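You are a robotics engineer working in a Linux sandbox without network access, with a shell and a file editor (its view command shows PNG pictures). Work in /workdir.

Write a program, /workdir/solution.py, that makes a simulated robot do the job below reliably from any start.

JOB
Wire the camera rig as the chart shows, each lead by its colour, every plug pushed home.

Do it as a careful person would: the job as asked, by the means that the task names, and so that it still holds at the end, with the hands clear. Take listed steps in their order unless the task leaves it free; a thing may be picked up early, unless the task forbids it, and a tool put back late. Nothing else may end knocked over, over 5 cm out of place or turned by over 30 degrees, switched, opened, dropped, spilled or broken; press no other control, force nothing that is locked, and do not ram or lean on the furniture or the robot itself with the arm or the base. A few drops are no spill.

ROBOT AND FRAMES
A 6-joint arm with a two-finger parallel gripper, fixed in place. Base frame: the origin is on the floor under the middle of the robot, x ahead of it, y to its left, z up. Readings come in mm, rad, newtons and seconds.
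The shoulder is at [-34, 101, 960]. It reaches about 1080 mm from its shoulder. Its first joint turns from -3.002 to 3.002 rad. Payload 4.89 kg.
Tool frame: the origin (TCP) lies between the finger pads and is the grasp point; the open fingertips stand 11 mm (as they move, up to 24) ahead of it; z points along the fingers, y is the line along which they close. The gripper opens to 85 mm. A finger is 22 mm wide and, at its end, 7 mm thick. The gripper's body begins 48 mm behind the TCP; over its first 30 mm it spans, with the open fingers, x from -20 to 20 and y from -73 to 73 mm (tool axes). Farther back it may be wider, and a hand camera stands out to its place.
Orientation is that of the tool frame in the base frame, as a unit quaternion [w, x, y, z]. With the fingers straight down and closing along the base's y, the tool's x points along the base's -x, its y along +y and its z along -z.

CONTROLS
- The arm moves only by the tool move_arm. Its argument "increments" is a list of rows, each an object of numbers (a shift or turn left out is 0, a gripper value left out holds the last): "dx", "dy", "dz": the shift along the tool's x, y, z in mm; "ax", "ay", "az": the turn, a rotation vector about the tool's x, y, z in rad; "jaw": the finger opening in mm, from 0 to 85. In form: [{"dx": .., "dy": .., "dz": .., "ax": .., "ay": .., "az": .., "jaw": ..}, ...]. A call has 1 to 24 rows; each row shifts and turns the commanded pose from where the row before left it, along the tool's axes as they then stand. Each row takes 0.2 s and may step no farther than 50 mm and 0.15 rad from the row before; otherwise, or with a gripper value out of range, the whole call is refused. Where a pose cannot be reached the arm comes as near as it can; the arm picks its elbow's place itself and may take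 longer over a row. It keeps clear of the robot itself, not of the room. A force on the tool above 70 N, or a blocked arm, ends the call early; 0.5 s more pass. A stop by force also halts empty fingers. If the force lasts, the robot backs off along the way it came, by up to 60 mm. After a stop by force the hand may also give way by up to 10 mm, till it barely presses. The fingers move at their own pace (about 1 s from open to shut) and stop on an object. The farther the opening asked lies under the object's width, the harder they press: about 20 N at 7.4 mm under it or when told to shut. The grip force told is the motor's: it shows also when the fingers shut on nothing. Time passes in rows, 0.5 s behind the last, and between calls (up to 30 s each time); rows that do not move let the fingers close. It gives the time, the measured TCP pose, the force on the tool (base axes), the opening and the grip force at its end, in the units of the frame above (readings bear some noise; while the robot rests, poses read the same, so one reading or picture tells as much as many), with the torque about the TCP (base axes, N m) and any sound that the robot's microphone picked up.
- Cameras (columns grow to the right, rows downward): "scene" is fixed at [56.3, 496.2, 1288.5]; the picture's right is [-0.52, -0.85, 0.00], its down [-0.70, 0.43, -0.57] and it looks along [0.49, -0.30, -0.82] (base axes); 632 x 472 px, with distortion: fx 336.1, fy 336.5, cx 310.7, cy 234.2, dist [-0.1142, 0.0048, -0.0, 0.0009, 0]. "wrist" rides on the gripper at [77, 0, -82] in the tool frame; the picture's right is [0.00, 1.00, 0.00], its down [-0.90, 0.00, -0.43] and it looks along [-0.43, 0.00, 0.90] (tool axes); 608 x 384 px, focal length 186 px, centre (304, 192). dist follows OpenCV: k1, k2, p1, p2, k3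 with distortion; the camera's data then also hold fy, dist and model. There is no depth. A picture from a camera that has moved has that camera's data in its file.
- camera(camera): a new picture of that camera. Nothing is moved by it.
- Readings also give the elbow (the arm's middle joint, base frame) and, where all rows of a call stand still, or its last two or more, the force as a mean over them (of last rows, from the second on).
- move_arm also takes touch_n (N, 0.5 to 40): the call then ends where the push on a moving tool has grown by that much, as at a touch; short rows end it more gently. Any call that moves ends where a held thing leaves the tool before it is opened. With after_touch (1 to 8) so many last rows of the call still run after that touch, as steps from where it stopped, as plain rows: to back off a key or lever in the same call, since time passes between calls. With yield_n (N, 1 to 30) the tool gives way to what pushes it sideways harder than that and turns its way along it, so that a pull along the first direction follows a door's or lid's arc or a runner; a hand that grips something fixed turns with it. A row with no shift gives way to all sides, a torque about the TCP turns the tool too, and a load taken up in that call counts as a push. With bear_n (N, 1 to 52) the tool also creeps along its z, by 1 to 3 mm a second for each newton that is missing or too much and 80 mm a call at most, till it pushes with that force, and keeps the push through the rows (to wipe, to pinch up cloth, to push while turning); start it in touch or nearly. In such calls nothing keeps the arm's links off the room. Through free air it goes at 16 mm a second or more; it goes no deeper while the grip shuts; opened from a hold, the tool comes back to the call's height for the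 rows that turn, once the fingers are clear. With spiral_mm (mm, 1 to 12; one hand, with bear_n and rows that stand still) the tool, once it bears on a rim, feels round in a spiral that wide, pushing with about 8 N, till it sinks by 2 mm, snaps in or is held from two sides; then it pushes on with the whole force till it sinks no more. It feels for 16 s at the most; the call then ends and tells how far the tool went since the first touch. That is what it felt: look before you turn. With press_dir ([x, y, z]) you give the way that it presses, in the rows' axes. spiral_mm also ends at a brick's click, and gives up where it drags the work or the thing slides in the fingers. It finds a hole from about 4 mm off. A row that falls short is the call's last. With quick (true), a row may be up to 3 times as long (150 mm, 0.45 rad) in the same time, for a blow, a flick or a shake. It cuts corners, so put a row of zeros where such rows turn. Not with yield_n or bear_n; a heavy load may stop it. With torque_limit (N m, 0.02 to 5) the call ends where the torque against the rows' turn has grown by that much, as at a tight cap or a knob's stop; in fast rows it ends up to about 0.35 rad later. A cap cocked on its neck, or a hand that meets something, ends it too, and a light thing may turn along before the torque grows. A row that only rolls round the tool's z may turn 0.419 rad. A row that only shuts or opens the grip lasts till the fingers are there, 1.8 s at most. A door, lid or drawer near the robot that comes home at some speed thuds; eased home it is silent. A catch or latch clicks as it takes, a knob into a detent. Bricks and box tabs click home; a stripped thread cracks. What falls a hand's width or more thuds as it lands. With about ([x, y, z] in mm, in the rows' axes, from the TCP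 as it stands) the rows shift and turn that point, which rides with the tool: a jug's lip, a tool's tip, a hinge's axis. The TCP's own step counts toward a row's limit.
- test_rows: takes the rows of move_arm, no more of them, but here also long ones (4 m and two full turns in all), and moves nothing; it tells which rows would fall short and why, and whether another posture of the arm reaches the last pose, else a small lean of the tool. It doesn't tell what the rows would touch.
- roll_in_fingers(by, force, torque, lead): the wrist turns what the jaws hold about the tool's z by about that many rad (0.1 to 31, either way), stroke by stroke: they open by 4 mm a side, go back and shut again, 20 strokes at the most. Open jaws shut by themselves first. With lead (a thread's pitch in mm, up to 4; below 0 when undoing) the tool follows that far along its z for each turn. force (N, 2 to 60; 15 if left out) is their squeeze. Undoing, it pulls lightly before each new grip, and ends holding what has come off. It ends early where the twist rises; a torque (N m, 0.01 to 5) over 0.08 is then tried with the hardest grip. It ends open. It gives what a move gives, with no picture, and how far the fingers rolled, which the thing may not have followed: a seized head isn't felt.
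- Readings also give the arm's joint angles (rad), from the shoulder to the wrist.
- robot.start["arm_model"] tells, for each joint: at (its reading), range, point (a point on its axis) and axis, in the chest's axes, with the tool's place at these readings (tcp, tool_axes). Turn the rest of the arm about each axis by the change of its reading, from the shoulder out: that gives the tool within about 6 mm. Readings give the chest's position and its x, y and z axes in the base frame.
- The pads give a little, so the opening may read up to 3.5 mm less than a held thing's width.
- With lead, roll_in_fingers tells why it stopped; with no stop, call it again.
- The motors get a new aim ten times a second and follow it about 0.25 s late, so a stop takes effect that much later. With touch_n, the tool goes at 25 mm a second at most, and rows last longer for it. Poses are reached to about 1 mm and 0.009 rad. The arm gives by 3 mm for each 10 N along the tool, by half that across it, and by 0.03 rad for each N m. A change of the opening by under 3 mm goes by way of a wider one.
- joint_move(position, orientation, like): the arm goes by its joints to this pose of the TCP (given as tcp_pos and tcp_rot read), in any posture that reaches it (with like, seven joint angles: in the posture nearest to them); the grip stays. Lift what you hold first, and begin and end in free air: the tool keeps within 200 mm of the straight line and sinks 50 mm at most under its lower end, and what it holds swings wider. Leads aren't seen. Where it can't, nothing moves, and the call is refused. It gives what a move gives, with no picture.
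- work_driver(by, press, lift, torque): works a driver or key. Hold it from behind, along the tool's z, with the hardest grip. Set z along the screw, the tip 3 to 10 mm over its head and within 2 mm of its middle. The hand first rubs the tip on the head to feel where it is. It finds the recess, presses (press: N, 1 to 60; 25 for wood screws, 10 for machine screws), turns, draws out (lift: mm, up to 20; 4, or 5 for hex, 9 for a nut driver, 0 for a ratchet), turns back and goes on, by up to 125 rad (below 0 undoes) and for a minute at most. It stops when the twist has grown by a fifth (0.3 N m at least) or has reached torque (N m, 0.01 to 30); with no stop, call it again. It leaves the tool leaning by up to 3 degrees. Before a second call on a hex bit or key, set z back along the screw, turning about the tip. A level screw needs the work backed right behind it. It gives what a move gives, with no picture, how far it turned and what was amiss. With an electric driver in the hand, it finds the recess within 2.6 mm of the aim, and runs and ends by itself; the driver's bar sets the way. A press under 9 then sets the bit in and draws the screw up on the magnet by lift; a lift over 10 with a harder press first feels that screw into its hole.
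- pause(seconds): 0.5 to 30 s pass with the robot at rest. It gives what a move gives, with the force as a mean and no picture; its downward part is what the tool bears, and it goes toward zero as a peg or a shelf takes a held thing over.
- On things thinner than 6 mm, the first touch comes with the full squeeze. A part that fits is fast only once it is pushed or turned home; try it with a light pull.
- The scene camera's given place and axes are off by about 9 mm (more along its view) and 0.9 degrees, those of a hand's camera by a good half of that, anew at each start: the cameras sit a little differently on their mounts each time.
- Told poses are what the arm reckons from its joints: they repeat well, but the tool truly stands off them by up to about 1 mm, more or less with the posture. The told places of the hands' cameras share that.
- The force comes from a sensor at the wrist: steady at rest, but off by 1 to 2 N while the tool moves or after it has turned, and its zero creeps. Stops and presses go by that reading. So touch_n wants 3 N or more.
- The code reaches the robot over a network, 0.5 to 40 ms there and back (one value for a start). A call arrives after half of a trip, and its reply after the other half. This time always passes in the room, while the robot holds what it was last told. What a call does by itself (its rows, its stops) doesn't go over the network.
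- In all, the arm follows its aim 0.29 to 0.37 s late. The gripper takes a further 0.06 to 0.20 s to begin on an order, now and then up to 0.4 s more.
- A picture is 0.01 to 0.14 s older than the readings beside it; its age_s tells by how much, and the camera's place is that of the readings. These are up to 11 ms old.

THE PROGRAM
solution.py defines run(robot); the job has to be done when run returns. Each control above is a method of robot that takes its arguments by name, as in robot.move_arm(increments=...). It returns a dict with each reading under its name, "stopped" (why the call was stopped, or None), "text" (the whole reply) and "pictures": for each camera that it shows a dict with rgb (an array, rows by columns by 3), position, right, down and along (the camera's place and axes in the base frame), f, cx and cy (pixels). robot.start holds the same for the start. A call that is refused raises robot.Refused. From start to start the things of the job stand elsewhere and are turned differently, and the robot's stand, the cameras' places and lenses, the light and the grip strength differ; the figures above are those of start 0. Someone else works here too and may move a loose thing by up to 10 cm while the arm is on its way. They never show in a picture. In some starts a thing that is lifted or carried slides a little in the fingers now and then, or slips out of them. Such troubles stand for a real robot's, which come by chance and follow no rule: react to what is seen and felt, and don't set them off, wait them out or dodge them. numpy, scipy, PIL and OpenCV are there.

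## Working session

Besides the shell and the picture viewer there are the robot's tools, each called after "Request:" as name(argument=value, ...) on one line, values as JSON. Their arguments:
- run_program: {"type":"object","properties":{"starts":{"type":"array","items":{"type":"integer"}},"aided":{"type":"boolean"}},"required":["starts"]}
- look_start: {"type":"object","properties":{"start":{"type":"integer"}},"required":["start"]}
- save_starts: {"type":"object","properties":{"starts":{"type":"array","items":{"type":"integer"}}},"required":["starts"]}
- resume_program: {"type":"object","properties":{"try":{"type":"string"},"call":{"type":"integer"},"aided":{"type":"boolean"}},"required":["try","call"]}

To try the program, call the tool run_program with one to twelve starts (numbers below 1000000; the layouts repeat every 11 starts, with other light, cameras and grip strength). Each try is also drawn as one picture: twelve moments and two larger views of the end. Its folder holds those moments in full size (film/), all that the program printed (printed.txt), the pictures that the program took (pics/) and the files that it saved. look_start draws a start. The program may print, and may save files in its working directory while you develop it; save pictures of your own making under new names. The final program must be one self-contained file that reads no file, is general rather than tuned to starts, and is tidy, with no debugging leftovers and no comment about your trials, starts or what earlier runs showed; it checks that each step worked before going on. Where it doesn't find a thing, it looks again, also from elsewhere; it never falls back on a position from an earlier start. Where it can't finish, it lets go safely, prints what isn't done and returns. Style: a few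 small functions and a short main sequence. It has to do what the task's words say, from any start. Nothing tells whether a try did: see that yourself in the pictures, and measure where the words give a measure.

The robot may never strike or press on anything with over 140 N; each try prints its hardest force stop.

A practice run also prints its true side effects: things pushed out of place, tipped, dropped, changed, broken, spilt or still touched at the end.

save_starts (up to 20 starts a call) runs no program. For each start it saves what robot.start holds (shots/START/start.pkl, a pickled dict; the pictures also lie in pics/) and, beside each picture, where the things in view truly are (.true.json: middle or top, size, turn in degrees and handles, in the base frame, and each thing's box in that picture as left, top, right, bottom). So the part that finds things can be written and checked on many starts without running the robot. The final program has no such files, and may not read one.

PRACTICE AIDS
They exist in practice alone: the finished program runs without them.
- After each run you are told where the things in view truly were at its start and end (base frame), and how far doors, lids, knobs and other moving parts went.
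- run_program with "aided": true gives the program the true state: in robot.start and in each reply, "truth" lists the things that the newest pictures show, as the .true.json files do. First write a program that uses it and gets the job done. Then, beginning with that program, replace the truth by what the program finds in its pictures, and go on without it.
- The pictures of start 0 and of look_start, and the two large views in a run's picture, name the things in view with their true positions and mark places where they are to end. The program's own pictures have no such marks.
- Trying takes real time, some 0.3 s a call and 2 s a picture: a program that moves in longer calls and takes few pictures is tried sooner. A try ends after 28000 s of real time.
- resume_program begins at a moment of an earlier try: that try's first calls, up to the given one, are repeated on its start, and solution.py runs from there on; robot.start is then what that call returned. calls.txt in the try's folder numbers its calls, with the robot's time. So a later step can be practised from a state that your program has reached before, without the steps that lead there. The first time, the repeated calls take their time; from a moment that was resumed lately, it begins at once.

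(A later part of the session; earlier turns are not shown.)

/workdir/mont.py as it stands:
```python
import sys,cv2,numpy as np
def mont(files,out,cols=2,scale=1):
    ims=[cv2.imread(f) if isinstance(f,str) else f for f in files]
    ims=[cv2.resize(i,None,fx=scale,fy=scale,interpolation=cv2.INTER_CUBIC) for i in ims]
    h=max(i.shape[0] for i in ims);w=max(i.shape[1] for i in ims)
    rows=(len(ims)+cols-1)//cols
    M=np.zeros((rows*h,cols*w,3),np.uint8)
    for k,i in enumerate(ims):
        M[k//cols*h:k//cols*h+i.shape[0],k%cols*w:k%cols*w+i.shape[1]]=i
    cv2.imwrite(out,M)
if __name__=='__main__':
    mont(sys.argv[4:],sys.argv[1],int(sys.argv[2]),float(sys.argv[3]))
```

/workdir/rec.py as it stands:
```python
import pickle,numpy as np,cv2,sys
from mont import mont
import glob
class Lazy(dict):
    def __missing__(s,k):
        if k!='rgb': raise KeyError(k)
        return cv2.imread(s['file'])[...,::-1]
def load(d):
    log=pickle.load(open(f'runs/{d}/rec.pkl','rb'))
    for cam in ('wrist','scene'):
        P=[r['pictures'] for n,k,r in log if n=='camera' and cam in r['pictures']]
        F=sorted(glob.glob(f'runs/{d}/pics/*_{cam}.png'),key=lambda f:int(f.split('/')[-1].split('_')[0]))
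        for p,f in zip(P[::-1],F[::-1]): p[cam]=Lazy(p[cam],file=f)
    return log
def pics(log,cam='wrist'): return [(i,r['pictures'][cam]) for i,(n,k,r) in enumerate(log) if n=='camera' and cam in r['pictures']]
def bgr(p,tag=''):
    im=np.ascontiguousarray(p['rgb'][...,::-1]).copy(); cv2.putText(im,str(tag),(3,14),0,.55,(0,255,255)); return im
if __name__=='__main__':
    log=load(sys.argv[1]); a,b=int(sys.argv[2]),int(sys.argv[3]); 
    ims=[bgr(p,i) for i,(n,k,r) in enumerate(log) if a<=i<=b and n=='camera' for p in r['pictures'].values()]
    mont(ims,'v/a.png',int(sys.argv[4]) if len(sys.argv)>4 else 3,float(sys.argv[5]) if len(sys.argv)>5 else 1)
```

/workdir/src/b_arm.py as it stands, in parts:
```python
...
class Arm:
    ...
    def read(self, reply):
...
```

```bash
cd /workdir; python3 lg.py 012_start0 012_start1 012_start4 012_start7 | cut -c1-260
```

```text
== 012_start0
36 n0 re(644,15,747,-161,2,8) >545,13,-162,L0.8 T a(-5,0) in5y-0.4OK
78 n1 re(533,-162,749,-89,13,8) >521,-155,-89,L0.92 T in9y-2.0OK
118 n2 bl(559,-44,747,-158,1,8) L1.05 |[128] STOP stopped in row 11: the held thing left the tool; the comman |[128] HEARD thud |mishap stopped in row 11: the held thing left the tool; the command
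141 n2 bl(574,-81,746,-157,1,8) L1.05 SHORT SHORT in0y1.6OK
176 n3 bl(520,676,747,95,2,-3) >533,673,130,L1.05 a(3,-0) in6y0.0OK
216 n4 pu(510,571,747,-175,-0,1) L0.8 SHORT SHORT SHORT SHORT in3y-0.4OK
253 n5 pu(613,-34,746,-93,1,6) >593,-47,-94,L0.92 T T
280 n5 pu(598,-58,747,-108,1,5) L0.92 a(10,1) |no grip [ 0.3 -0.2 -0. 0. 0. ] 14.3 >593,-47,-108,L0.8 a(-17,2)
305 n5 pu(706,48,715,138,-8,-17)f0.00
322 n5 |start over purple |[325] HEARD pop in3y-0.4OK
348 n5 pu(693,-4,747,-84,1,3) >617,-47,-84,L0.8 T a(2,-1) in8y-2.0OK
388 n6 or(560,517,747,-157,-0,1) >557,517,-174,L0.8 T SHORT SHORT SHORT SHORT SHORT in4y-0.4OK
434 n7 or(552,-107,746,-97,1,4) L0.92 sq? in11y-2.0OK
466 n8 gr(635,504,747,-145,1,8) >617,517,163,L0.8 T a(-7,2) a(-5,0) sq? in1y-1.6OK
507 n9 gr(682,550,747,86,2,-8) >677,553,120,L0.92 T a(-5,-1) a(-2,-0) sq? in10y1.6OK
547 n10 ye(609,-175,747,170,-0,2) L1.05 SHORT SHORT SHORT SHORT in2y0.0OK
584 n11 ye(634,580,750,85,16,-6) >605,565,102,L0.8 T |no grip [ 0.2 -0.2 0.3 0. -0. ] 18.9
614 n11 ye(603,559,750,91,14,-6) >593,565,108,L0.8 T sq? in7y2.0FAIL d8.5 s5.6 in7y2.0OK
658 n12 |All six leads are connected.
== 012_start1
36 n0 bl(508,-179,746,-164,1,0) L1.05 in0y1.6OK
70 n1 bl(675,485,747,76,1,-4) >642,495,110,L1.05 a(3,-0) in6y1.6OK
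110 n2 re(580,-160,747,-159,2,1) L0.92 in5y-0.8OK
145 n3 re(762,-254,746,-83,2,3) L0.8 in9y-2.0OK
177 n4 or(583,409,747,163,1,-0) L0.92 in4y-0.8OK
210 n5 or(693,-211,747,-82,1,4) >690,-213,-100,L0.8 a(-8,-1) sq? in11y-2.0OK
250 n6 gr(677,383,747,-170,1,1) >618,363,-170,L0.92 T a(-10,0) SHORT SHORT SHORT SHORT SHORT
283 n6 gr(629,365,747,-158,1,2) >606,363,-158,L0.92 sq? in1y-1.6OK
324 n7 gr(610,399,746,93,2,-7) >594,399,93,L0.92 T sq? in10y0.0FAIL d3.8 s4.0 sq? in10y1.6FAIL d-1.5 s0.4 sq? in10y0.0FAIL d3.7 s5.8 T
384 n7 gr(495,-85,749,-167,2,-21) >510,-117,-81,L0.92 T a(-3,-2) sq? in10y0.0OK
426 n8 ye(620,-318,747,151,1,-2) L0.92 in2y-0.4OK
458 n9 ye(687,-112,756,-51,76,-18) c0.18/0.18 |shift False
473 n9 ye(687,-112,756,-109,30,22) >618,-153,-109,L0.8 T a(-11,0)
502 n9 ye(622,-141,749,-111,10,3) >606,-153,-111,L0.8 T a(-18,1)
532 n9 ye(679,-40,735,36,58,-14)f0.20
547 n9 ye(801,-192,717,136,66,29)f0.00
564 n9 |start over yellow |[567] HEARD pop in2y1.2OK
591 n9 ye(596,413,749,97,14,-4) >594,411,97,L0.92 T a(6,1) a(5,1) in7y2.0OK
631 n10 pu(530,506,747,-153,1,1) L0.8 sq? in3y1.6OK
665 n11 pu(666,-189,747,-89,1,2) >642,-189,-89,L0.8 in8y-2.0OK
705 n12 |All six leads are connected.
== 012_start4
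36 n0 gr(746,434,752,-123,8,2)f0.87 c0.07/0.30 >750,434,-71,L1.05 a(6,-1) T |no grip [ 0.3 -0.2 7.7 -0. 0. ] 23.7
59 n0 ye(573,-190,747,-151,1,3) L1.05 in2y-0.4OK
91 n1 ye(554,-58,746,-100,1,4) >558,-58,-83,L0.8 T a(2,-1) in7y-1.6OK
131 n2 re(722,-66,747,180,1,2) >714,-82,179,L0.8 T T
158 n2 re(716,-82,747,-179,0,1) >714,-82,-179,L0.8 T in5y-0.4OK
198 n3 re(617,-229,748,-94,6,6) L0.92 sq? in9y-2.0OK
230 n4 gr(744,430,753,-124,2,-1) c0.08/0.26 >750,434,-73,L0.92 T |no grip [ 0.4 -0.1 7.5 0. 0. ] 23.0
252 n4 bl(623,-132,747,164,1,2) L1.05 in0y1.6OK
285 n5 bl(632,620,749,98,14,-6) c0.07/0.02 >570,494,81,L1.05 T a(12,5)
313 n5 bl(564,507,747,118,2,-1) >558,506,135,L0.92 T in6y0.0OK
353 n6 gr(744,430,753,-123,2,-1) c0.08/0.23 >762,458,-37,L1.05 T |no grip [-0.3 0.8 7.6 0. 0. ] 22.7
375 n6 or(640,518,747,176,1,2) >642,518,159,L0.8 T in4y-0.4OK
416 n7 or(673,-155,747,-100,1,4) L0.92 sq? in11y-2.0OK
448 n8 gr(748,436,752,55,9,-3) c0.11/0.30 >678,482,55,L0.8 a(5,0) T |no grip [-0.3 -0. 8.5 0. 0. ] 23.0
470 n8 pu(573,568,747,176,1,1) >558,554,176,L0.8 sq? in3y0.0OK
511 n9 pu(652,-65,749,-107,1,-19) >654,-70,-90,L0.8 T sq? in8y-0.4OK
551 n10 gr(747,431,752,-111,-5,-1)f0.80 c0.11/0.29 >R774,458,-60,L1.05 a(-5,-2) T |no grip [-0.1 -0.3 8. 0. 0. ] 22.7
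574 n10 |start over green |cable [802.5 465. 742.9] [802.7 464.7 743.4] 27.368573860472843 T |cable width 3.2 [ 0.3 0. -2.4]
598 n10 |mishap no room to look
610 n10 gr(623,595,748,170,-4,4) >618,590,152,L0.8 T a(-3,1) sq? in1y-1.6OK
651 n11 gr(644,538,747,99,2,-1) >642,542,133,L0.92 a(5,-2) a(6,-0) sq? in10y1.6OK
691 n12 |All six leads are connected.
== 012_start7
36 n0 ye(638,-183,747,176,-0,0) L1.05 in2y-0.4OK
68 n1 ye(538,-41,751,-124,24,2) >560,-59,-141,L0.92 T a(2,2) in7y-2.0OK SHORT
109 n2 gr(711,488,747,175,-0,10) c0.00/0.11 >692,553,141,L0.8 T T
136 n2 SHORT gr(706,534,753,-54,-6,-8) c0.05/0.11 c0.08/0.16 >704,553,-54,L1.05 a(3,2) T |no grip [0.5 0.2 6.2 0. 0. ] 22.8
159 n2 gr(701,539,754,-56,-4,2) c0.02/0.05 c0.04/0.05 >704,553,-57,L0.92 a(9,2)
177 n2 re(661,-53,748,-179,1,2) c0.01/0.06 L0.8 in5y-0.4OK
209 n3 re(695,-232,747,-98,1,5) L0.92 sq? in9y-2.0OK
241 n4 SHORT gr(706,533,754,-54,-1,-44)f0.87 c0.06/0.15 >704,553,-54,L1.05 a(5,1) T |no grip [-0.7 0.2 5.6 0. 0. ] 23.2
264 n4 gr(701,540,754,-57,-4,4)f0.87 c0.02/0.05 c0.04/0.08 >704,553,-57,L0.92 a(9,1) T |no grip [-0.1 0. 5.7 0. 0. ] 22.8
287 n4 bl(613,-90,747,-128,0,1) L0.92 in0y0.0OK
320 n5 bl(633,555,747,143,2,1) L1.05 sq? in6y1.6OK
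352 n6 gr(696,551,748,141,8,-10) c0.04/0.03 >692,553,141,L0.8 a(-5,2) T |no grip [ 0.1 0.4 8.8 -0. 0. ] 22.8
376 n6 gr(700,525,747,177,3,-10) c0.28/0.30 |shift False
393 n6 pu(557,660,747,-159,0,1) >560,661,149,L0.92 T a(-10,1) SHORT SHORT SHORT SHORT SHORT
426 n6 pu(570,621,747,158,0,2) L0.8 in3y0.0OK
459 n7 pu(678,-99,747,-107,0,4) >680,-107,-107,L0.8 T sq? in8y-0.4OK
499 n8 gr(696,551,748,141,8,-10) c0.03/0.05 >692,553,141,L0.8 a(-5,2) T |no grip [ 0.6 -0.6 9. 0. 0. ] 23.6
523 n8 gr(700,525,747,177,2,-9) c0.28/0.31 |shift False
540 n8 or(613,507,747,180,0,2) >584,505,180,L0.8 T in4y0.0OK
581 n9 or(678,-173,746,-87,0,6) L0.8 in11y-2.0OK
613 n10 gr(701,525,746,-176,-15,-10) c0.15/0.05 >704,529,132,L0.92 T |no grip [ 0.5 0.2 9.4 -0. 0. ] 23.6
637 n10 gr(698,553,747,148,7,-11) c0.02/0.01 >692,553,130,L0.92 T |no grip [ 0.1 -0.2 11.3 0. 0. ] 22.8
661 n10 gr(699,524,748,177,0,8) c0.09/0.02 >692,529,143,L0.8 T |no grip [ 0.2 0.5 8.9 -0. 0. ] 22.4
683 n10 |start over green |cable [809.8 475.3 742.8] [809.4 474.9 744. ] 38.15308743589094 T |cable width 3.2 [-0.1 -0.3 -3.5]
708 n10 gr(661,588,747,61,1,-10) L0.8 a(-1,-6) sq? T in1y-1.6FAIL d-3.6 s0.6 T in1y0.0OK
749 n11 gr(633,488,747,66,1,-8) L0.92 sq? T in10y0.0FAIL d6.0 s11.2 in10y0.0FAIL d4.9 s2.0 in10y0.0OK |not standing purple 8
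790 n11 pu(831,432,715,-126,-69,-44)f0.00
806 n11 |start over purple |[809] HEARD pop |[810] HEARD pop in3y0.0OK
832 n11 pu(697,459,749,149,6,-5) L0.8 |no grip [-0.5 0.2 -0.3 -0. -0. ] 19.6 >632,457,115,L0.8 T a(-18,-3)
869 n11 pu(643,439,749,148,5,7) >620,433,165,L0.92 T a(-4,2) |no grip [-0.8 -0.1 -0.6 -0. 0. ] 19.6 SHORT |Not done: purple
```

```bash
cd /workdir; cat > tr.py <<'E'
import sys,pickle,numpy as np
from rec import load
for d in sys.argv[1:]:
    log=load(d); last={}
    print('==',d)
    for i,(n,k,r) in enumerate(log):
        T=r.get('truth')
        if not T: continue
        if isinstance(T,dict): T=T.get('things',T)
        for t in T:
            c=t.get('centre') or t.get('middle')
            if c is None or 'plug' not in t['name']: continue
            key=t['name']
            z=c[2]
            if z>785 and z<830:
                if key not in last or abs(last[key][2]-z)>0.9 or np.hypot(c[0]-last[key][0],c[1]-last[key][1])>1.5: print(i,key,c)
            elif key in last and 785<last[key][2]<830: print(i,key,c,'gone')
            last[key]=c
E
python3 - <<'E'
from rec import load
log=load('012_start7')
r=log[790][2]
print(type(r['truth'])); 
import json; print(json.dumps(r['truth'])[:3000])
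E
```

```text
<class 'list'>
[{"name": "blue lead", "centre": [741.0, 338.0, 829.0], "corners": [[619.0, 319.0, 820.0], [620.0, 315.0, 838.0], [823.0, 319.0, 847.0], [796.0, 366.0, 814.0]], "top_z": 870.0}, {"name": "blue plug", "centre": [750.0, 334.0, 818.0], "size": [14.0, 14.0, 46.0], "yaw": 88.0, "tilt": 3, "foot_top_z": [795.0, 842.0]}, {"name": "blue plug", "centre": [619.0, 320.0, 799.0], "size": [14.0, 14.0, 46.0], "yaw": -91.0, "tilt": 3, "foot_top_z": [775.0, 822.0]}, {"name": "green lead", "centre": [698.0, 210.0, 832.0], "corners": [[600.0, 279.0, 836.0], [751.0, 87.0, 855.0], [753.0, 90.0, 847.0], [650.0, 287.0, 817.0]], "top_z": 860.0}, {"name": "green plug", "centre": [618.0, 270.0, 798.0], "size": [14.0, 14.0, 46.0], "yaw": 89.0, "tilt": 2, "foot_top_z": [775.0, 822.0]}, {"name": "green plug", "centre": [744.0, 99.0, 819.0], "size": [14.0, 14.0, 46.0], "yaw": -90.0, "tilt": 3, "foot_top_z": [795.0, 842.0]}, {"name": "yellow lead", "centre": [716.0, 204.0, 826.0], "corners": [[618.0, 221.0, 819.0], [744.0, 139.0, 809.0], [764.0, 150.0, 806.0], [748.0, 287.0, 839.0]], "top_z": 861.0}, {"name": "yellow plug", "centre": [749.0, 287.0, 816.0], "size": [14.0, 14.0, 51.0], "yaw": -118.0, "tilt": 0, "foot_top_z": [790.0, 841.0]}, {"name": "yellow plug", "centre": [617.0, 221.0, 796.0], "size": [14.0, 14.0, 51.0], "yaw": -21.0, "tilt": 0, "foot_top_z": [770.0, 821.0]}, {"name": "purple lead", "centre": [704.0, 256.0, 831.0], "corners": [[616.0, 171.0, 819.0], [616.0, 171.0, 819.0], [765.0, 286.0, 835.0], [699.0, 327.0, 811.0]], "top_z": 865.0}, {"name": "purple plug", "centre": [616.0, 171.0, 796.0], "size": [14.0, 14.0, 51.0], "yaw": 1.0, "tilt": 0, "foot_top_z": [770.0, 821.0]}, {"name": "purple plug", "centre": [747.0, 217.0, 816.0], "size": [14.0, 14.0, 51.0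], "yaw": 157.0, "tilt": 0, "foot_top_z": [790.0, 841.0]}, {"name": "orange lead", "centre": [736.0, 66.0, 827.0], "corners": [[615.0, 121.0, 819.0], [783.0, -1.0, 832.0], [801.0, 65.0, 797.0], [615.0, 121.0, 819.0]], "top_z": 864.0}, {"name": "orange plug", "centre": [744.0, 51.0, 816.0], "size": [14.0, 14.0, 51.0], "yaw": -25.0, "tilt": 0, "foot_top_z": [790.0, 841.0]}, {"name": "orange plug", "centre": [615.0, 121.0, 796.0], "size": [14.0, 14.0, 51.0], "yaw": -1.0, "tilt": 0, "foot_top_z": [770.0, 821.0]}, {"name": "red lead", "centre": [715.0, 107.0, 827.0], "corners": [[614.0, 71.0, 819.0], [618.0, 70.0, 838.0], [762.0, 114.0, 840.0], [748.0, 169.0, 858.0]], "top_z": 864.0}]
```

```bash
cd /workdir; cat > tr.py <<'E'
import sys,pickle,numpy as np
from rec import load
for d in sys.argv[1:]:
    log=load(d); last={}
    print('==',d)
    for i,(n,k,r) in enumerate(log):
        for t in r.get('truth') or []:
            if 'plug' not in t['name'] or 'foot_top_z' not in t: continue
            c=t['centre']; f=t['foot_top_z']
            if 785<c[2]<835 and f[1]-f[0]>44:
                key=(t['name'],c[2]>807)
                s=(f[0],t['tilt'])
                if key not in last or abs(last[key][0]-s[0])>0.9 or abs(last[key][1]-s[1])>1.5: print(i,key[0],c,s,end=' | '); last[key]=s
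    print()
E
python3 tr.py 012_start0 012_start1 012_start4 012_start7
```

```text
== 012_start0
160 blue plug [551.0, 384.0, 820.0] (797.0, 1) | 161 blue plug [551.0, 384.0, 808.0] (785.0, 1) | 162 blue plug [550.0, 386.0, 798.0] (775.0, 2) | 201 blue plug [681.0, 389.0, 826.0] (803.0, 1) | 202 blue plug [681.0, 390.0, 818.0] (795.0, 1) | 237 purple plug [535.0, 236.0, 821.0] (795.0, 5) | 238 purple plug [536.0, 236.0, 808.0] (782.0, 5) | 239 purple plug [535.0, 237.0, 796.0] (770.0, 1) | 325 purple plug [533.0, 237.0, 819.0] (793.0, 1) | 330 purple plug [533.0, 233.0, 834.0] (808.0, 5) | 332 purple plug [534.0, 237.0, 819.0] (793.0, 5) | 333 purple plug [535.0, 237.0, 809.0] (783.0, 5) | 373 purple plug [670.0, 273.0, 831.0] (805.0, 1) | 374 purple plug [670.0, 274.0, 816.0] (790.0, 2) | 418 orange plug [530.0, 187.0, 821.0] (795.0, 1) | 419 orange plug [531.0, 187.0, 810.0] (784.0, 1) | 420 orange plug [530.0, 188.0, 796.0] (770.0, 2) | 446 purple plug [670.0, 274.0, 816.0] (790.0, 0) | 451 orange plug [653.0, 107.0, 831.0] (806.0, 1) | 452 orange plug [654.0, 109.0, 816.0] (790.0, 1) | 452 orange plug [530.0, 188.0, 796.0] (770.0, 0) | 491 green plug [545.0, 334.0, 819.0] (795.0, 11) | 492 green plug [545.0, 333.0, 807.0] (783.0, 11) | 493 green plug [545.0, 334.0, 799.0] (775.0, 9) | 494 green plug [545.0, 335.0, 799.0] (775.0, 7) | 495 blue plug [550.0, 387.0, 798.0] (775.0, 0) | 532 green plug [658.0, 154.0, 827.0] (804.0, 1) | 533 green plug [658.0, 156.0, 818.0] (795.0, 2) | 533 green plug [545.0, 335.0, 799.0] (775.0, 5) | 568 yellow plug [541.0, 286.0, 820.0] (795.0, 3) | 569 yellow plug [541.0, 286.0, 809.0] (783.0, 3) | 570 yellow plug [540.0, 287.0, 796.0] (770.0, 0) | 639 yellow plug [677.0, 340.0, 829.0] (803.0, 7) | 640 yellow plug [678.0, 339.0, 821.0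] (795.0, 10) | 641 yellow plug [676.0, 344.0, 822.0] (796.0, 2) | 644 yellow plug [676.0, 343.0, 816.0] (790.0, 0) | 
== 012_start1
54 blue plug [553.0, 218.0, 820.0] (797.0, 1) | 55 blue plug [552.0, 217.0, 808.0] (785.0, 1) | 56 blue plug [553.0, 218.0, 798.0] (775.0, 2) | 95 blue plug [679.0, 252.0, 827.0] (803.0, 4) | 96 blue plug [680.0, 254.0, 818.0] (795.0, 1) | 194 orange plug [582.0, 19.0, 823.0] (797.0, 0) | 195 orange plug [582.0, 19.0, 810.0] (785.0, 0) | 196 orange plug [581.0, 20.0, 796.0] (770.0, 1) | 235 orange plug [720.0, -28.0, 831.0] (806.0, 1) | 236 orange plug [720.0, -27.0, 816.0] (790.0, 2) | 308 green plug [560.0, 167.0, 820.0] (797.0, 1) | 309 green plug [560.0, 168.0, 808.0] (785.0, 1) | 310 green plug [560.0, 169.0, 798.0] (775.0, 1) | 311 blue plug [553.0, 218.0, 798.0] (775.0, 0) | 311 orange plug [720.0, -27.0, 816.0] (790.0, 0) | 350 green plug [713.0, 19.0, 827.0] (804.0, 0) | 351 green plug [713.0, 20.0, 821.0] (797.0, 3) | 357 green plug [713.0, 19.0, 827.0] (804.0, 1) | 358 green plug [714.0, 18.0, 827.0] (803.0, 5) | 364 green plug [713.0, 18.0, 827.0] (803.0, 3) | 365 green plug [711.0, 20.0, 822.0] (798.0, 6) | 411 green plug [711.0, 19.0, 830.0] (806.0, 8) | 412 green plug [715.0, 20.0, 818.0] (795.0, 5) | 413 green plug [714.0, 20.0, 818.0] (795.0, 3) | 442 yellow plug [568.0, 118.0, 821.0] (795.0, 1) | 443 yellow plug [568.0, 117.0, 810.0] (784.0, 1) | 444 yellow plug [567.0, 119.0, 796.0] (770.0, 2) | 484 yellow plug [567.0, 119.0, 796.0] (770.0, 0) | 515 green plug [711.0, 20.0, 818.0] (795.0, 5) | 567 yellow plug [568.0, 119.0, 819.0] (794.0, 1) | 573 green plug [712.0, 20.0, 818.0] (795.0, 3) | 575 yellow plug [568.0, 118.0, 820.0] (794.0, 11) | 576 yellow plug [567.0, 119.0, 809.0] (783.0, 11) | 577 yellow plug [568.0, 120.0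, 796.0] (770.0, 3) | 578 yellow plug [567.0, 119.0, 796.0] (770.0, 1) | 616 yellow plug [687.0, 203.0, 830.0] (804.0, 7) | 617 yellow plug [687.0, 205.0, 816.0] (790.0, 3) | 618 yellow plug [686.0, 205.0, 816.0] (790.0, 1) | 649 purple plug [575.0, 68.0, 823.0] (797.0, 5) | 650 purple plug [574.0, 68.0, 812.0] (785.0, 5) | 651 purple plug [575.0, 70.0, 796.0] (770.0, 2) | 690 purple plug [695.0, 137.0, 831.0] (806.0, 0) | 691 purple plug [696.0, 137.0, 816.0] (790.0, 2) | 
== 012_start4
75 yellow plug [602.0, 229.0, 822.0] (796.0, 1) | 76 yellow plug [601.0, 229.0, 810.0] (784.0, 1) | 77 yellow plug [602.0, 229.0, 796.0] (770.0, 1) | 116 yellow plug [736.0, 290.0, 829.0] (803.0, 1) | 117 yellow plug [737.0, 290.0, 816.0] (790.0, 2) | 209 yellow plug [736.0, 289.0, 816.0] (790.0, 0) | 269 blue plug [608.0, 328.0, 821.0] (797.0, 4) | 270 blue plug [608.0, 329.0, 808.0] (785.0, 4) | 271 blue plug [609.0, 329.0, 798.0] (775.0, 1) | 338 blue plug [740.0, 337.0, 829.0] (805.0, 0) | 339 blue plug [739.0, 337.0, 818.0] (795.0, 3) | 400 orange plug [594.0, 130.0, 823.0] (797.0, 7) | 401 blue plug [739.0, 337.0, 818.0] (795.0, 1) | 401 orange plug [594.0, 130.0, 810.0] (784.0, 7) | 402 orange plug [596.0, 129.0, 796.0] (770.0, 1) | 433 orange plug [720.0, 54.0, 829.0] (804.0, 0) | 434 orange plug [721.0, 54.0, 816.0] (790.0, 2) | 495 purple plug [597.0, 180.0, 822.0] (796.0, 4) | 496 purple plug [598.0, 179.0, 811.0] (785.0, 4) | 497 purple plug [599.0, 179.0, 796.0] (770.0, 1) | 521 orange plug [721.0, 54.0, 816.0] (790.0, 0) | 536 purple plug [731.0, 221.0, 829.0] (804.0, 3) | 537 purple plug [732.0, 219.0, 816.0] (790.0, 1) | 582 green plug [753.0, 436.0, 834.0] (810.0, 8) | 635 green plug [605.0, 281.0, 821.0] (797.0, 6) | 636 green plug [605.0, 281.0, 809.0] (785.0, 6) | 637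 green plug [606.0, 277.0, 798.0] (775.0, 3) | 676 green plug [723.0, 102.0, 829.0] (806.0, 1) | 677 green plug [724.0, 101.0, 818.0] (795.0, 2) | 
== 012_start7
52 yellow plug [617.0, 220.0, 821.0] (796.0, 1) | 53 yellow plug [618.0, 220.0, 809.0] (783.0, 1) | 54 yellow plug [617.0, 221.0, 796.0] (770.0, 0) | 93 yellow plug [749.0, 287.0, 831.0] (805.0, 0) | 94 yellow plug [749.0, 288.0, 816.0] (790.0, 2) | 220 yellow plug [749.0, 287.0, 816.0] (790.0, 0) | 304 blue plug [620.0, 320.0, 820.0] (796.0, 1) | 305 blue plug [619.0, 319.0, 807.0] (784.0, 1) | 306 blue plug [619.0, 321.0, 798.0] (775.0, 2) | 337 blue plug [750.0, 334.0, 827.0] (804.0, 1) | 338 blue plug [750.0, 334.0, 818.0] (795.0, 4) | 443 purple plug [616.0, 170.0, 822.0] (796.0, 0) | 444 purple plug [617.0, 170.0, 810.0] (784.0, 0) | 445 purple plug [616.0, 171.0, 796.0] (770.0, 2) | 484 purple plug [747.0, 216.0, 831.0] (805.0, 0) | 485 purple plug [747.0, 217.0, 816.0] (790.0, 1) | 486 purple plug [616.0, 171.0, 796.0] (770.0, 0) | 565 orange plug [616.0, 119.0, 821.0] (795.0, 0) | 566 orange plug [615.0, 120.0, 810.0] (784.0, 0) | 567 orange plug [615.0, 121.0, 796.0] (770.0, 1) | 598 orange plug [744.0, 50.0, 832.0] (806.0, 1) | 599 orange plug [744.0, 52.0, 816.0] (790.0, 1) | 692 green plug [751.0, 504.0, 810.0] (787.0, 3) | 693 green plug [743.0, 590.0, 810.0] (786.0, 11) | 726 green plug [618.0, 269.0, 817.0] (793.0, 1) | 727 green plug [618.0, 270.0, 807.0] (784.0, 2) | 731 green plug [619.0, 270.0, 834.0] (811.0, 1) | 733 green plug [619.0, 270.0, 818.0] (795.0, 1) | 734 green plug [618.0, 270.0, 806.0] (783.0, 1) | 735 green plug [617.0, 271.0, 798.0] (775.0, 5) | 736 green plug [617.0, 271.0, 798.0] (775.0, 3) | 767 green plug [745.0, 98.0, 831.0] (808.0, 0) | 768 green plug [743.0, 100.0, 821.0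] (798.0, 5) | 771 green plug [744.0, 100.0, 821.0] (798.0, 2) | 772 green plug [741.0, 100.0, 821.0] (798.0, 9) | 773 green plug [743.0, 100.0, 822.0] (798.0, 4) | 776 green plug [744.0, 99.0, 819.0] (795.0, 4) | 809 purple plug [615.0, 171.0, 820.0] (794.0, 0) | 809 purple plug [747.0, 217.0, 816.0] (790.0, 0) | 811 purple plug [710.0, 459.0, 824.0] (797.0, 14) | 816 purple plug [615.0, 170.0, 820.0] (794.0, 5) | 817 green plug [744.0, 99.0, 819.0] (795.0, 2) | 817 purple plug [616.0, 170.0, 809.0] (783.0, 5) | 818 purple plug [617.0, 171.0, 796.0] (770.0, 2) | 
```

```bash
cd /workdir; python3 rec.py 012_start7 775 790 3 1.1
```

```text
(no output)
```

View /workdir/v/a.png

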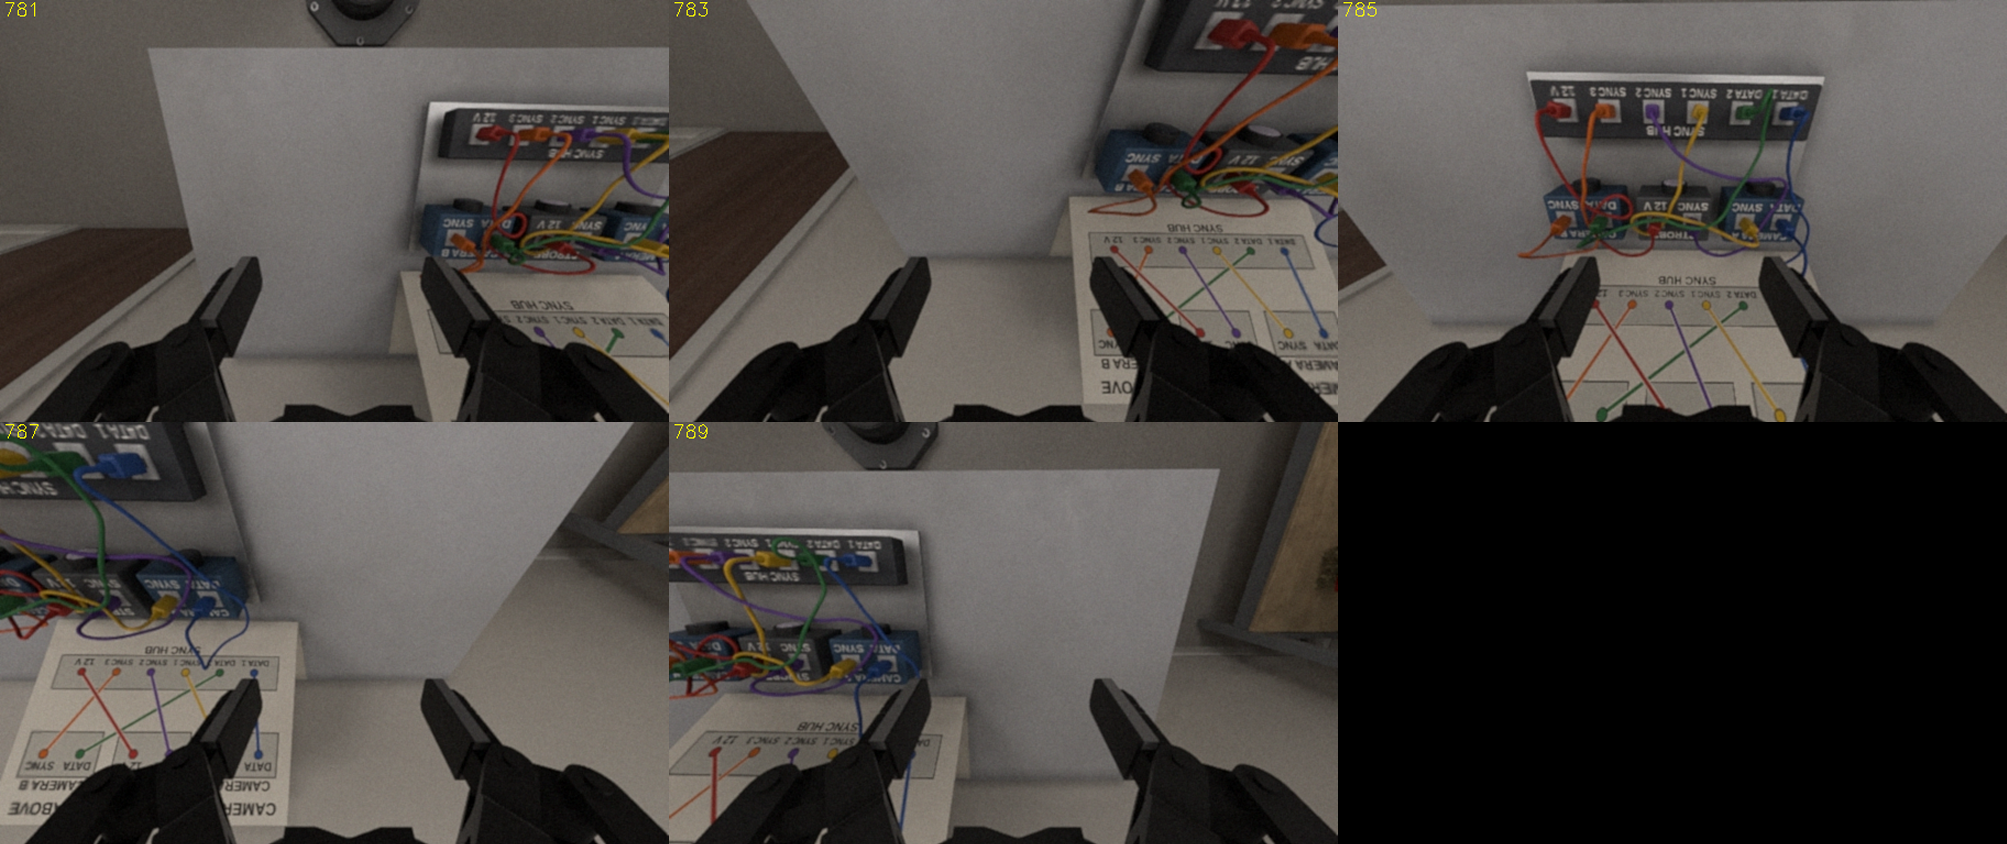

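```bash
cd /workdir; cat > cl.py <<'E'
# calls with pose, force and the truth of one colour's plugs
import sys,numpy as np
from rec import load
from scipy.spatial.transform import Rotation as R
d,a,b,col=sys.argv[1],int(sys.argv[2]),int(sys.argv[3]),sys.argv[4]
log=load(d)
for i in range(a,min(b+1,len(log))):
    n,k,r=log[i]
    w,x,y,z=r['tcp_rot']; A=R.from_quat([x,y,z,w]).as_matrix(); yaw=np.arctan2(-A[0,1],A[1,1]); lean=np.arctan2(-A[:,2]@[np.cos(yaw),np.sin(yaw),0],-A[2,2])
    T=[(tuple(int(v) for v in t['centre']),int(t.get('yaw',0)),t.get('tilt')) for t in r.get('truth') or [] if t['name']==col+' plug' and (len(sys.argv)<6 or np.hypot(t['centre'][0]-r['tcp_pos'][0],t['centre'][1]-r['tcp_pos'][1])<float(sys.argv[5]))]
    print(i,n[:3],len(k.get('increments',[])),np.round(r['tcp_pos']).astype(int),'%.2f %.2f'%(yaw,lean),'w%.1f'%r['width'],np.round(r['force']).astype(int),'T' if r.get('stopped') else '',*T)
E
python3 cl.py 012_start0 254 300 purple 150 | grep -v cam; python3 rec.py 012_start0 253 295 4 0.8
```

```text
Traceback (most recent call last):
  File "/workdir/cl.py", line 9, in <module>
    w,x,y,z=r['tcp_rot']; A=R.from_quat([x,y,z,w]).as_matrix(); yaw=np.arctan2(-A[0,1],A[1,1]); lean=np.arctan2(-A[:,2]@[np.cos(yaw),np.sin(yaw),0],-A[2,2])
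            ~^^^^^^^^^^^
KeyError: 'tcp_rot'
```

View /workdir/v/a.png

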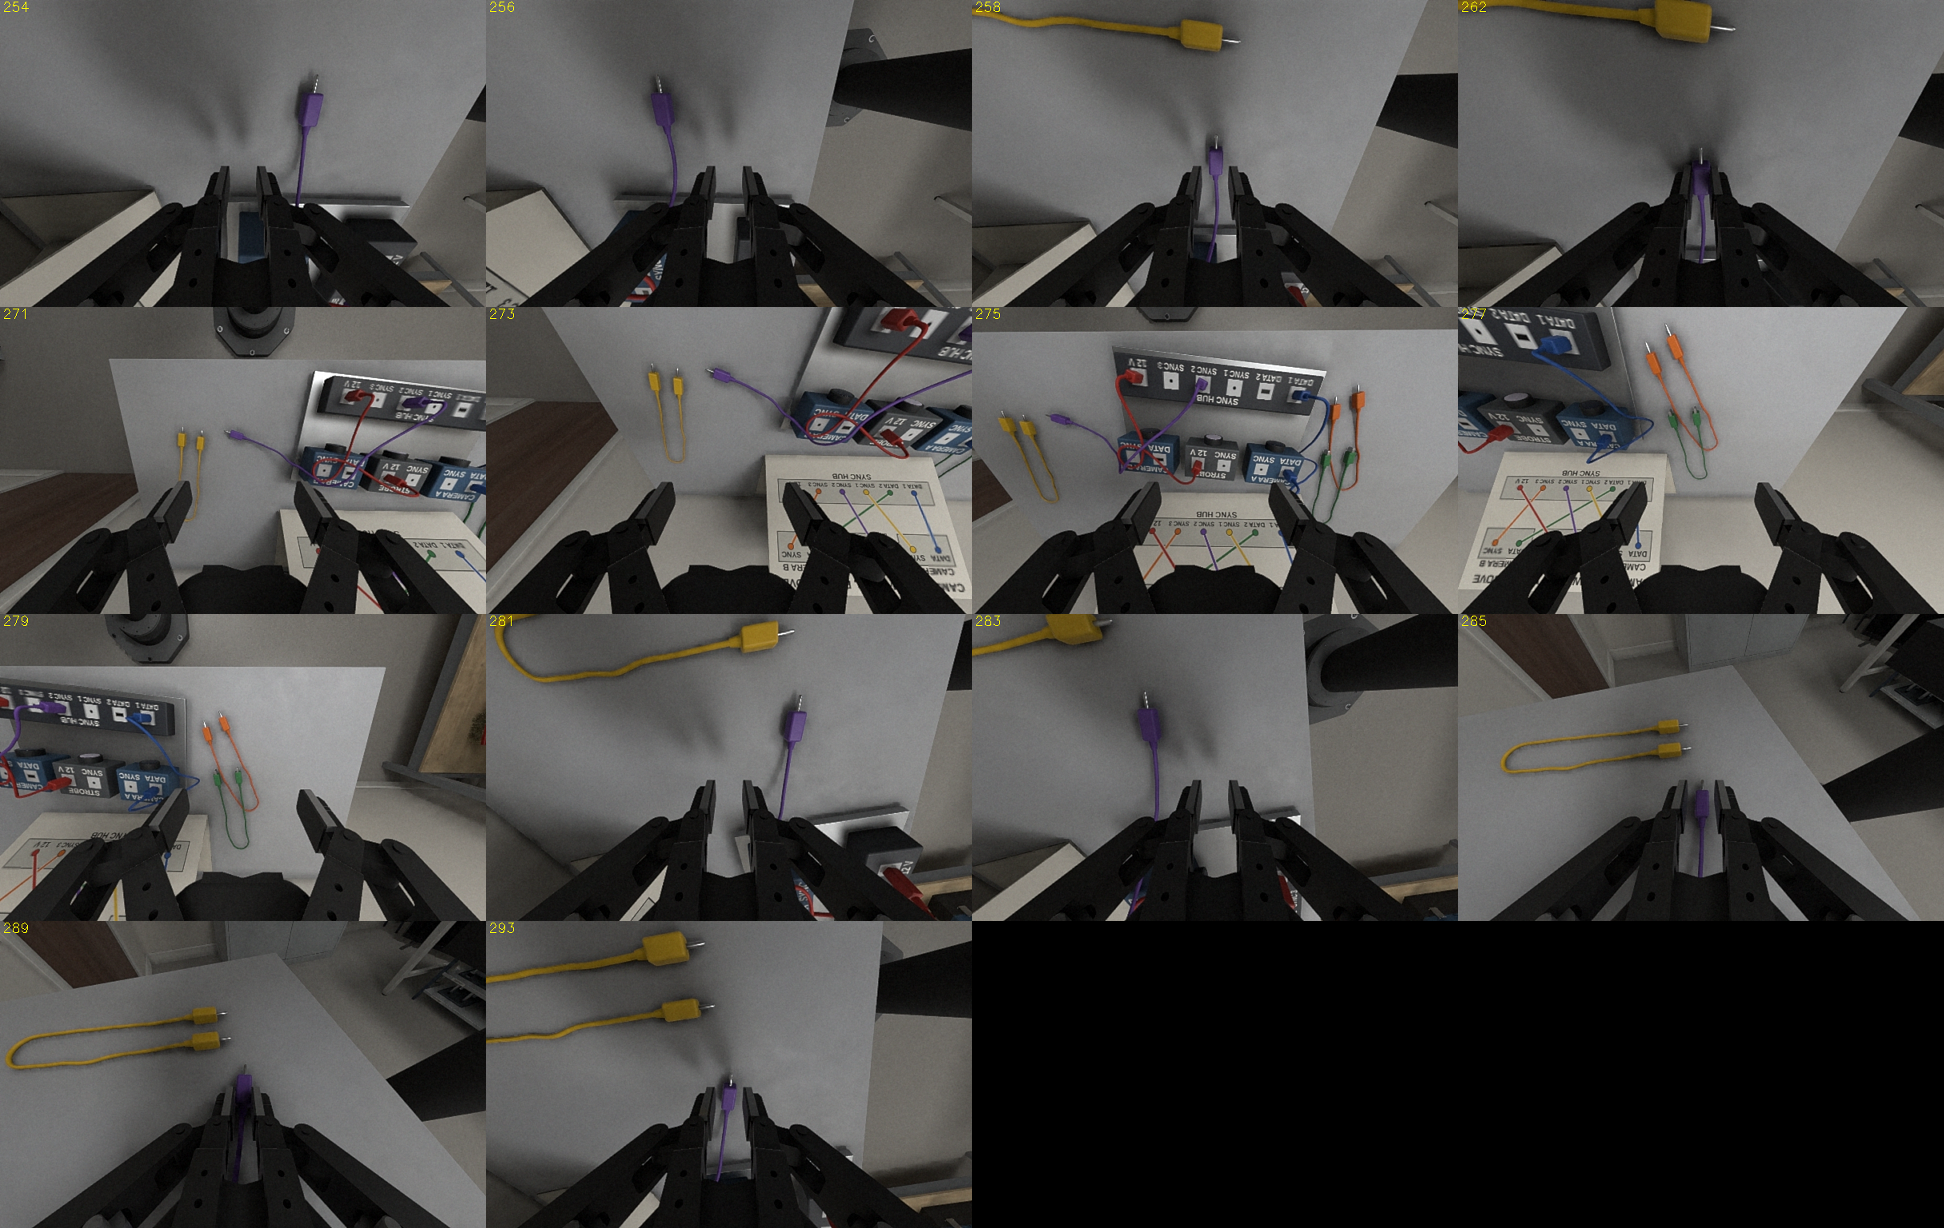

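```bash
cd /workdir; python3 - <<'E'
s=open('cl.py').read()
s=s.replace("    n,k,r=log[i]\n","    n,k,r=log[i]\n    if 'tcp_rot' not in r: r=dict(last,truth=r.get('truth'),stopped=None) if i>a else None\n    if r is None: continue\n    last=r\n")
open('cl.py','w').write(s)
E
python3 cl.py 012_start0 259 270 purple 150;echo;  python3 cl.py 012_start0 284 298 purple 150; echo; python3 cl.py 012_start1 256 272 green 80;echo;  python3 cl.py 012_start1 481 494 yellow 150; python3 cl.py 012_start1 510 524 yellow 150
```

```text
259 mov 1 [612 -33 782] 1.50 -0.00 w22.8 [ 2 -4  0]  ((612, -36, 747), 176, 90)
260 mov 4 [613 -33 766] 1.50 -0.00 w22.4 [0 0 0]  ((612, -36, 747), 176, 90)
261 mov 1 [613 -33 766] 1.50 -0.00 w14.0 [0 0 0]  ((613, -36, 747), 177, 90)
262 cam 0 [613 -33 766] 1.50 -0.00 w14.0 [0 0 0]  ((613, -36, 747), 177, 90)
263 mov 6 [593 -46 777] 1.50 -0.01 w14.0 [0 0 0]  ((593, -49, 757), 176, 90)
264 mov 3 [592 -46 766] 1.50 -0.01 w14.0 [0 0 0] T ((592, -49, 747), 176, 90)
265 mov 1 [593 -46 766] 1.50 -0.01 w17.1 [0 0 0]  ((592, -49, 748), 170, 90)
266 mov 15 [594 -32 769] 1.50 0.84 w17.1 [0 0 2] T ((588, -55, 748), 159, 90)
267 mov 1 [594 -32 769] 1.50 0.84 w31.8 [ 0 -1  4]  ((597, -60, 747), 161, 90)
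268 mov 5 [595 -12 840] 1.51 0.86 w31.8 [0 0 1]  ((597, -59, 747), -178, 90)
269 mov 18 [612 -38 971] 0.01 0.15 w23.1 [0 2 0]  ((597, -59, 747), -178, 90)
270 mov 2 [614 -39 970] 0.01 0.15 w83.6 [0 2 0]  ((597, -59, 747), -178, 90)

284 mov 11 [603 -43 797] 1.26 0.94 w22.8 [0 1 2]  ((597, -59, 747), -178, 90)
285 cam 0 [603 -43 797] 1.26 0.94 w22.8 [0 1 2]  ((597, -59, 747), -178, 90)
286 mov 1 [603 -42 782] 1.24 0.94 w22.8 [0 0 1]  ((597, -59, 747), 169, 90)
287 mov 4 [604 -42 765] 1.24 0.94 w22.8 [0 0 0]  ((592, -67, 747), 144, 90)
288 mov 1 [604 -42 766] 1.24 0.94 w14.3 [ 0 -1  1]  ((594, -69, 747), -20, 90)
289 cam 0 [604 -42 766] 1.24 0.94 w14.3 [ 0 -1  1]  ((594, -69, 747), -20, 90)
290 mov 1 [604 -42 766] 1.24 0.94 w27.3 [0 0 0]  ((594, -69, 747), 154, 90)
291 mov 5 [611 -22 835] 1.25 0.93 w27.3 [0 0 0]  ((602, -46, 748), -113, 87)
292 mov 11 [599 -58 797] 1.26 0.02 w23.1 [-1  0 -1]  ((604, -44, 747), -163, 90)
293 cam 0 [599 -58 797] 1.26 0.02 w23.1 [-1  0 -1]  ((604, -44, 747), -163, 90)
294 mov 16 [613 -36 969] -0.00 0.15 w23.1 [-1  1 -1]  ((604, -44, 747), -163, 90)
295 mov 2 [613 -40 970] -0.00 0.15 w85.0 [-1  2 -2]  ((604, -44, 747), -163, 90)
296 cam 0 [613 -40 970] -0.00 0.15 w85.0 [-1  2 -2]  ((604, -44, 747), -163, 90)
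297 mov 5 [613 -40 970] 0.01 -0.35 w85.0 [-2  2 -2]  ((604, -44, 747), -163, 90)
298 cam 0 [613 -40 970] 0.01 -0.35 w85.0 [-2  2 -2]  ((604, -44, 747), -163, 90)

256 mov 1 [678 384 783] 0.18 0.00 w23.7 [ 0 -2  0]  ((683, 345, 747), 80, 90) ((676, 384, 747), 32, 90)
257 mov 4 [678 382 766] 0.18 0.00 w23.7 [0 0 0]  ((683, 345, 747), 80, 90) ((676, 384, 747), 32, 90)
258 mov 1 [678 382 766] 0.18 0.00 w14.1 [0 0 0]  ((683, 345, 747), 80, 90) ((676, 383, 747), 109, 90)
259 cam 0 [678 382 766] 0.18 0.00 w14.1 [0 0 0]  ((683, 345, 747), 80, 90) ((676, 383, 747), 109, 90)
260 mov 7 [619 363 777] 0.18 0.00 w14.1 [ 1 -1 -1]  ((681, 342, 747), 56, 90) ((618, 363, 758), 106, 90)
261 mov 3 [619 363 766] 0.18 0.00 w14.1 [-1  0  0] T ((681, 342, 747), 55, 90) ((617, 363, 747), 111, 90)
262 mov 1 [619 363 766] 0.18 0.00 w18.0 [0 0 0]  ((681, 342, 747), 56, 90) ((623, 365, 747), -109, 90)
263 mov 15 [635 366 767] 0.18 0.92 w18.0 [0 0 2]  ((680, 342, 747), 59, 90) ((628, 366, 747), -51, 90)
264 cam 0 [635 366 767] 0.18 0.92 w18.0 [0 0 2]  ((680, 342, 747), 58, 90) ((628, 366, 747), -107, 90)
265 mov 1 [635 366 767] 0.18 0.92 w32.1 [-1  0  1]  ((680, 342, 747), 58, 90) ((628, 366, 747), -151, 90)
266 mov 5 [654 370 837] 0.18 0.92 w32.1 [-1  0  1]  ((680, 342, 747), 58, 90) ((628, 366, 747), -151, 90)
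267 mov 12 [653 369 848] 0.18 0.92 w22.8 [-1  0  1]  ((680, 342, 747), 58, 90) ((628, 366, 747), -151, 90)
268 mov 12 [652 368 868] 0.17 0.91 w22.8 [-1  0  1]  ((680, 342, 747), 58, 90) ((628, 366, 747), -151, 90)
269 mov 12 [650 368 879] 0.17 0.91 w22.8 [-1  0  1]  ((680, 342, 747), 58, 90) ((628, 366, 747), -151, 90)
270 mov 11 [650 367 890] 0.17 0.91 w22.8 [0 1 1]  ((680, 342, 747), 58, 90) ((628, 366, 747), -151, 90)
271 mov 10 [650 371 950] 0.15 0.83 w22.8 [0 0 1]  ((680, 342, 747), 58, 90) ((628, 366, 747), -151, 90)
272 mov 8 [646 392 970] 0.00 0.16 w22.8 [0 0 0]  ((680, 342, 747), 58, 90) ((628, 366, 747), -151, 90)

481 mov 4 [ 688 -111  773] 1.24 -0.00 w22.8 [0 0 0]  ((686, -113, 754), -139, 60)
482 mov 1 [ 688 -111  773] 1.24 -0.00 w14.1 [-1  0  0]  ((687, -114, 754), -112, 59)
483 cam 0 [ 688 -111  773] 1.24 -0.00 w14.1 [-1  0  0]  ((687, -114, 754), -112, 59)
484 mov 13 [ 622 -144  771] 1.23 0.51 w14.1 [0 0 0]  ((618, -155, 756), -144, 88)
485 mov 3 [ 621 -143  767] 1.23 0.51 w14.1 [0 0 1] T ((617, -154, 752), -142, 88)
486 mov 1 [ 622 -143  767] 1.23 0.51 w18.0 [0 0 0]  ((621, -144, 748), -112, 82)
487 mov 8 [ 623 -138  769] 1.23 0.80 w18.0 [0 0 0]  ((621, -143, 749), -111, 82)
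488 cam 0 [ 623 -138  769] 1.23 0.80 w18.0 [0 0 0]  ((621, -143, 749), -111, 82)
489 mov 1 [ 623 -138  769] 1.23 0.79 w32.1 [0 0 0]  ((621, -143, 749), -111, 82)
490 mov 5 [ 628 -121  841] 1.23 0.79 w32.1 [0 0 0]  ((621, -141, 748), -111, 82)
491 mov 16 [ 646 -208  970] 0.00 0.15 w22.8 [2 2 1]  ((621, -141, 748), -111, 82)
492 mov 2 [ 646 -208  969] 0.00 0.15 w85.2 [2 1 0]  ((621, -141, 748), -111, 82)
493 cam 0 [ 646 -208  969] 0.00 0.15 w85.2 [2 1 0]  ((621, -141, 748), -111, 82)
494 mov 5 [ 647 -207  971] 0.00 -0.35 w85.2 [2 1 0]  ((621, -141, 748), -111, 82)
510 mov 1 [ 624 -139  783] 1.21 -0.00 w23.1 [ 1 -1  0]  ((621, -141, 748), -111, 82)
511 mov 4 [ 623 -139  766] 1.21 -0.00 w23.1 [0 0 0]  ((621, -141, 748), -111, 82)
512 mov 1 [ 623 -139  767] 1.21 -0.00 w14.1 [0 0 0]  ((621, -141, 748), -110, 82)
513 cam 0 [ 623 -139  767] 1.21 -0.00 w14.1 [0 0 0]  ((621, -141, 748), -110, 82)
514 mov 8 [ 608 -149  774] 1.20 0.17 w14.1 [0 1 0]  ((605, -155, 755), 70, 90)
515 mov 3 [ 608 -149  766] 1.20 0.17 w14.1 [1 1 0] T ((605, -154, 747), 65, 90)
516 mov 1 [ 608 -149  766] 1.20 0.17 w18.0 [0 0 0]  ((614, -138, 748), -113, 84)
517 mov 15 [ 613 -138  769] 1.20 0.79 w18.0 [-1  0  0]  ((614, -137, 748), -113, 84)
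518 cam 0 [ 613 -138  769] 1.20 0.79 w18.0 [-1  0  0]  ((614, -137, 748), -113, 84)
519 mov 1 [ 613 -138  769] 1.20 0.79 w32.1 [-1  0  0]  ((614, -137, 748), -113, 84)
520 mov 5 [ 618 -122  842] 1.20 0.79 w32.1 [-1  0  0]  ((614, -137, 748), -114, 83)
521 mov 16 [ 646 -208  969] 0.00 0.14 w22.8 [1 2 1]  ((614, -137, 748), -114, 83)
522 mov 2 [ 647 -207  970] 0.00 0.14 w85.2 [1 1 0]  ((614, -137, 748), -114, 83)
523 cam 0 [ 647 -207  970] 0.00 0.14 w85.2 [1 1 0]  ((614, -137, 748), -114, 83)
524 mov 5 [ 646 -208  970] -0.00 -0.35 w85.2 [1 2 0]  ((614, -137, 748), -114, 83)
```

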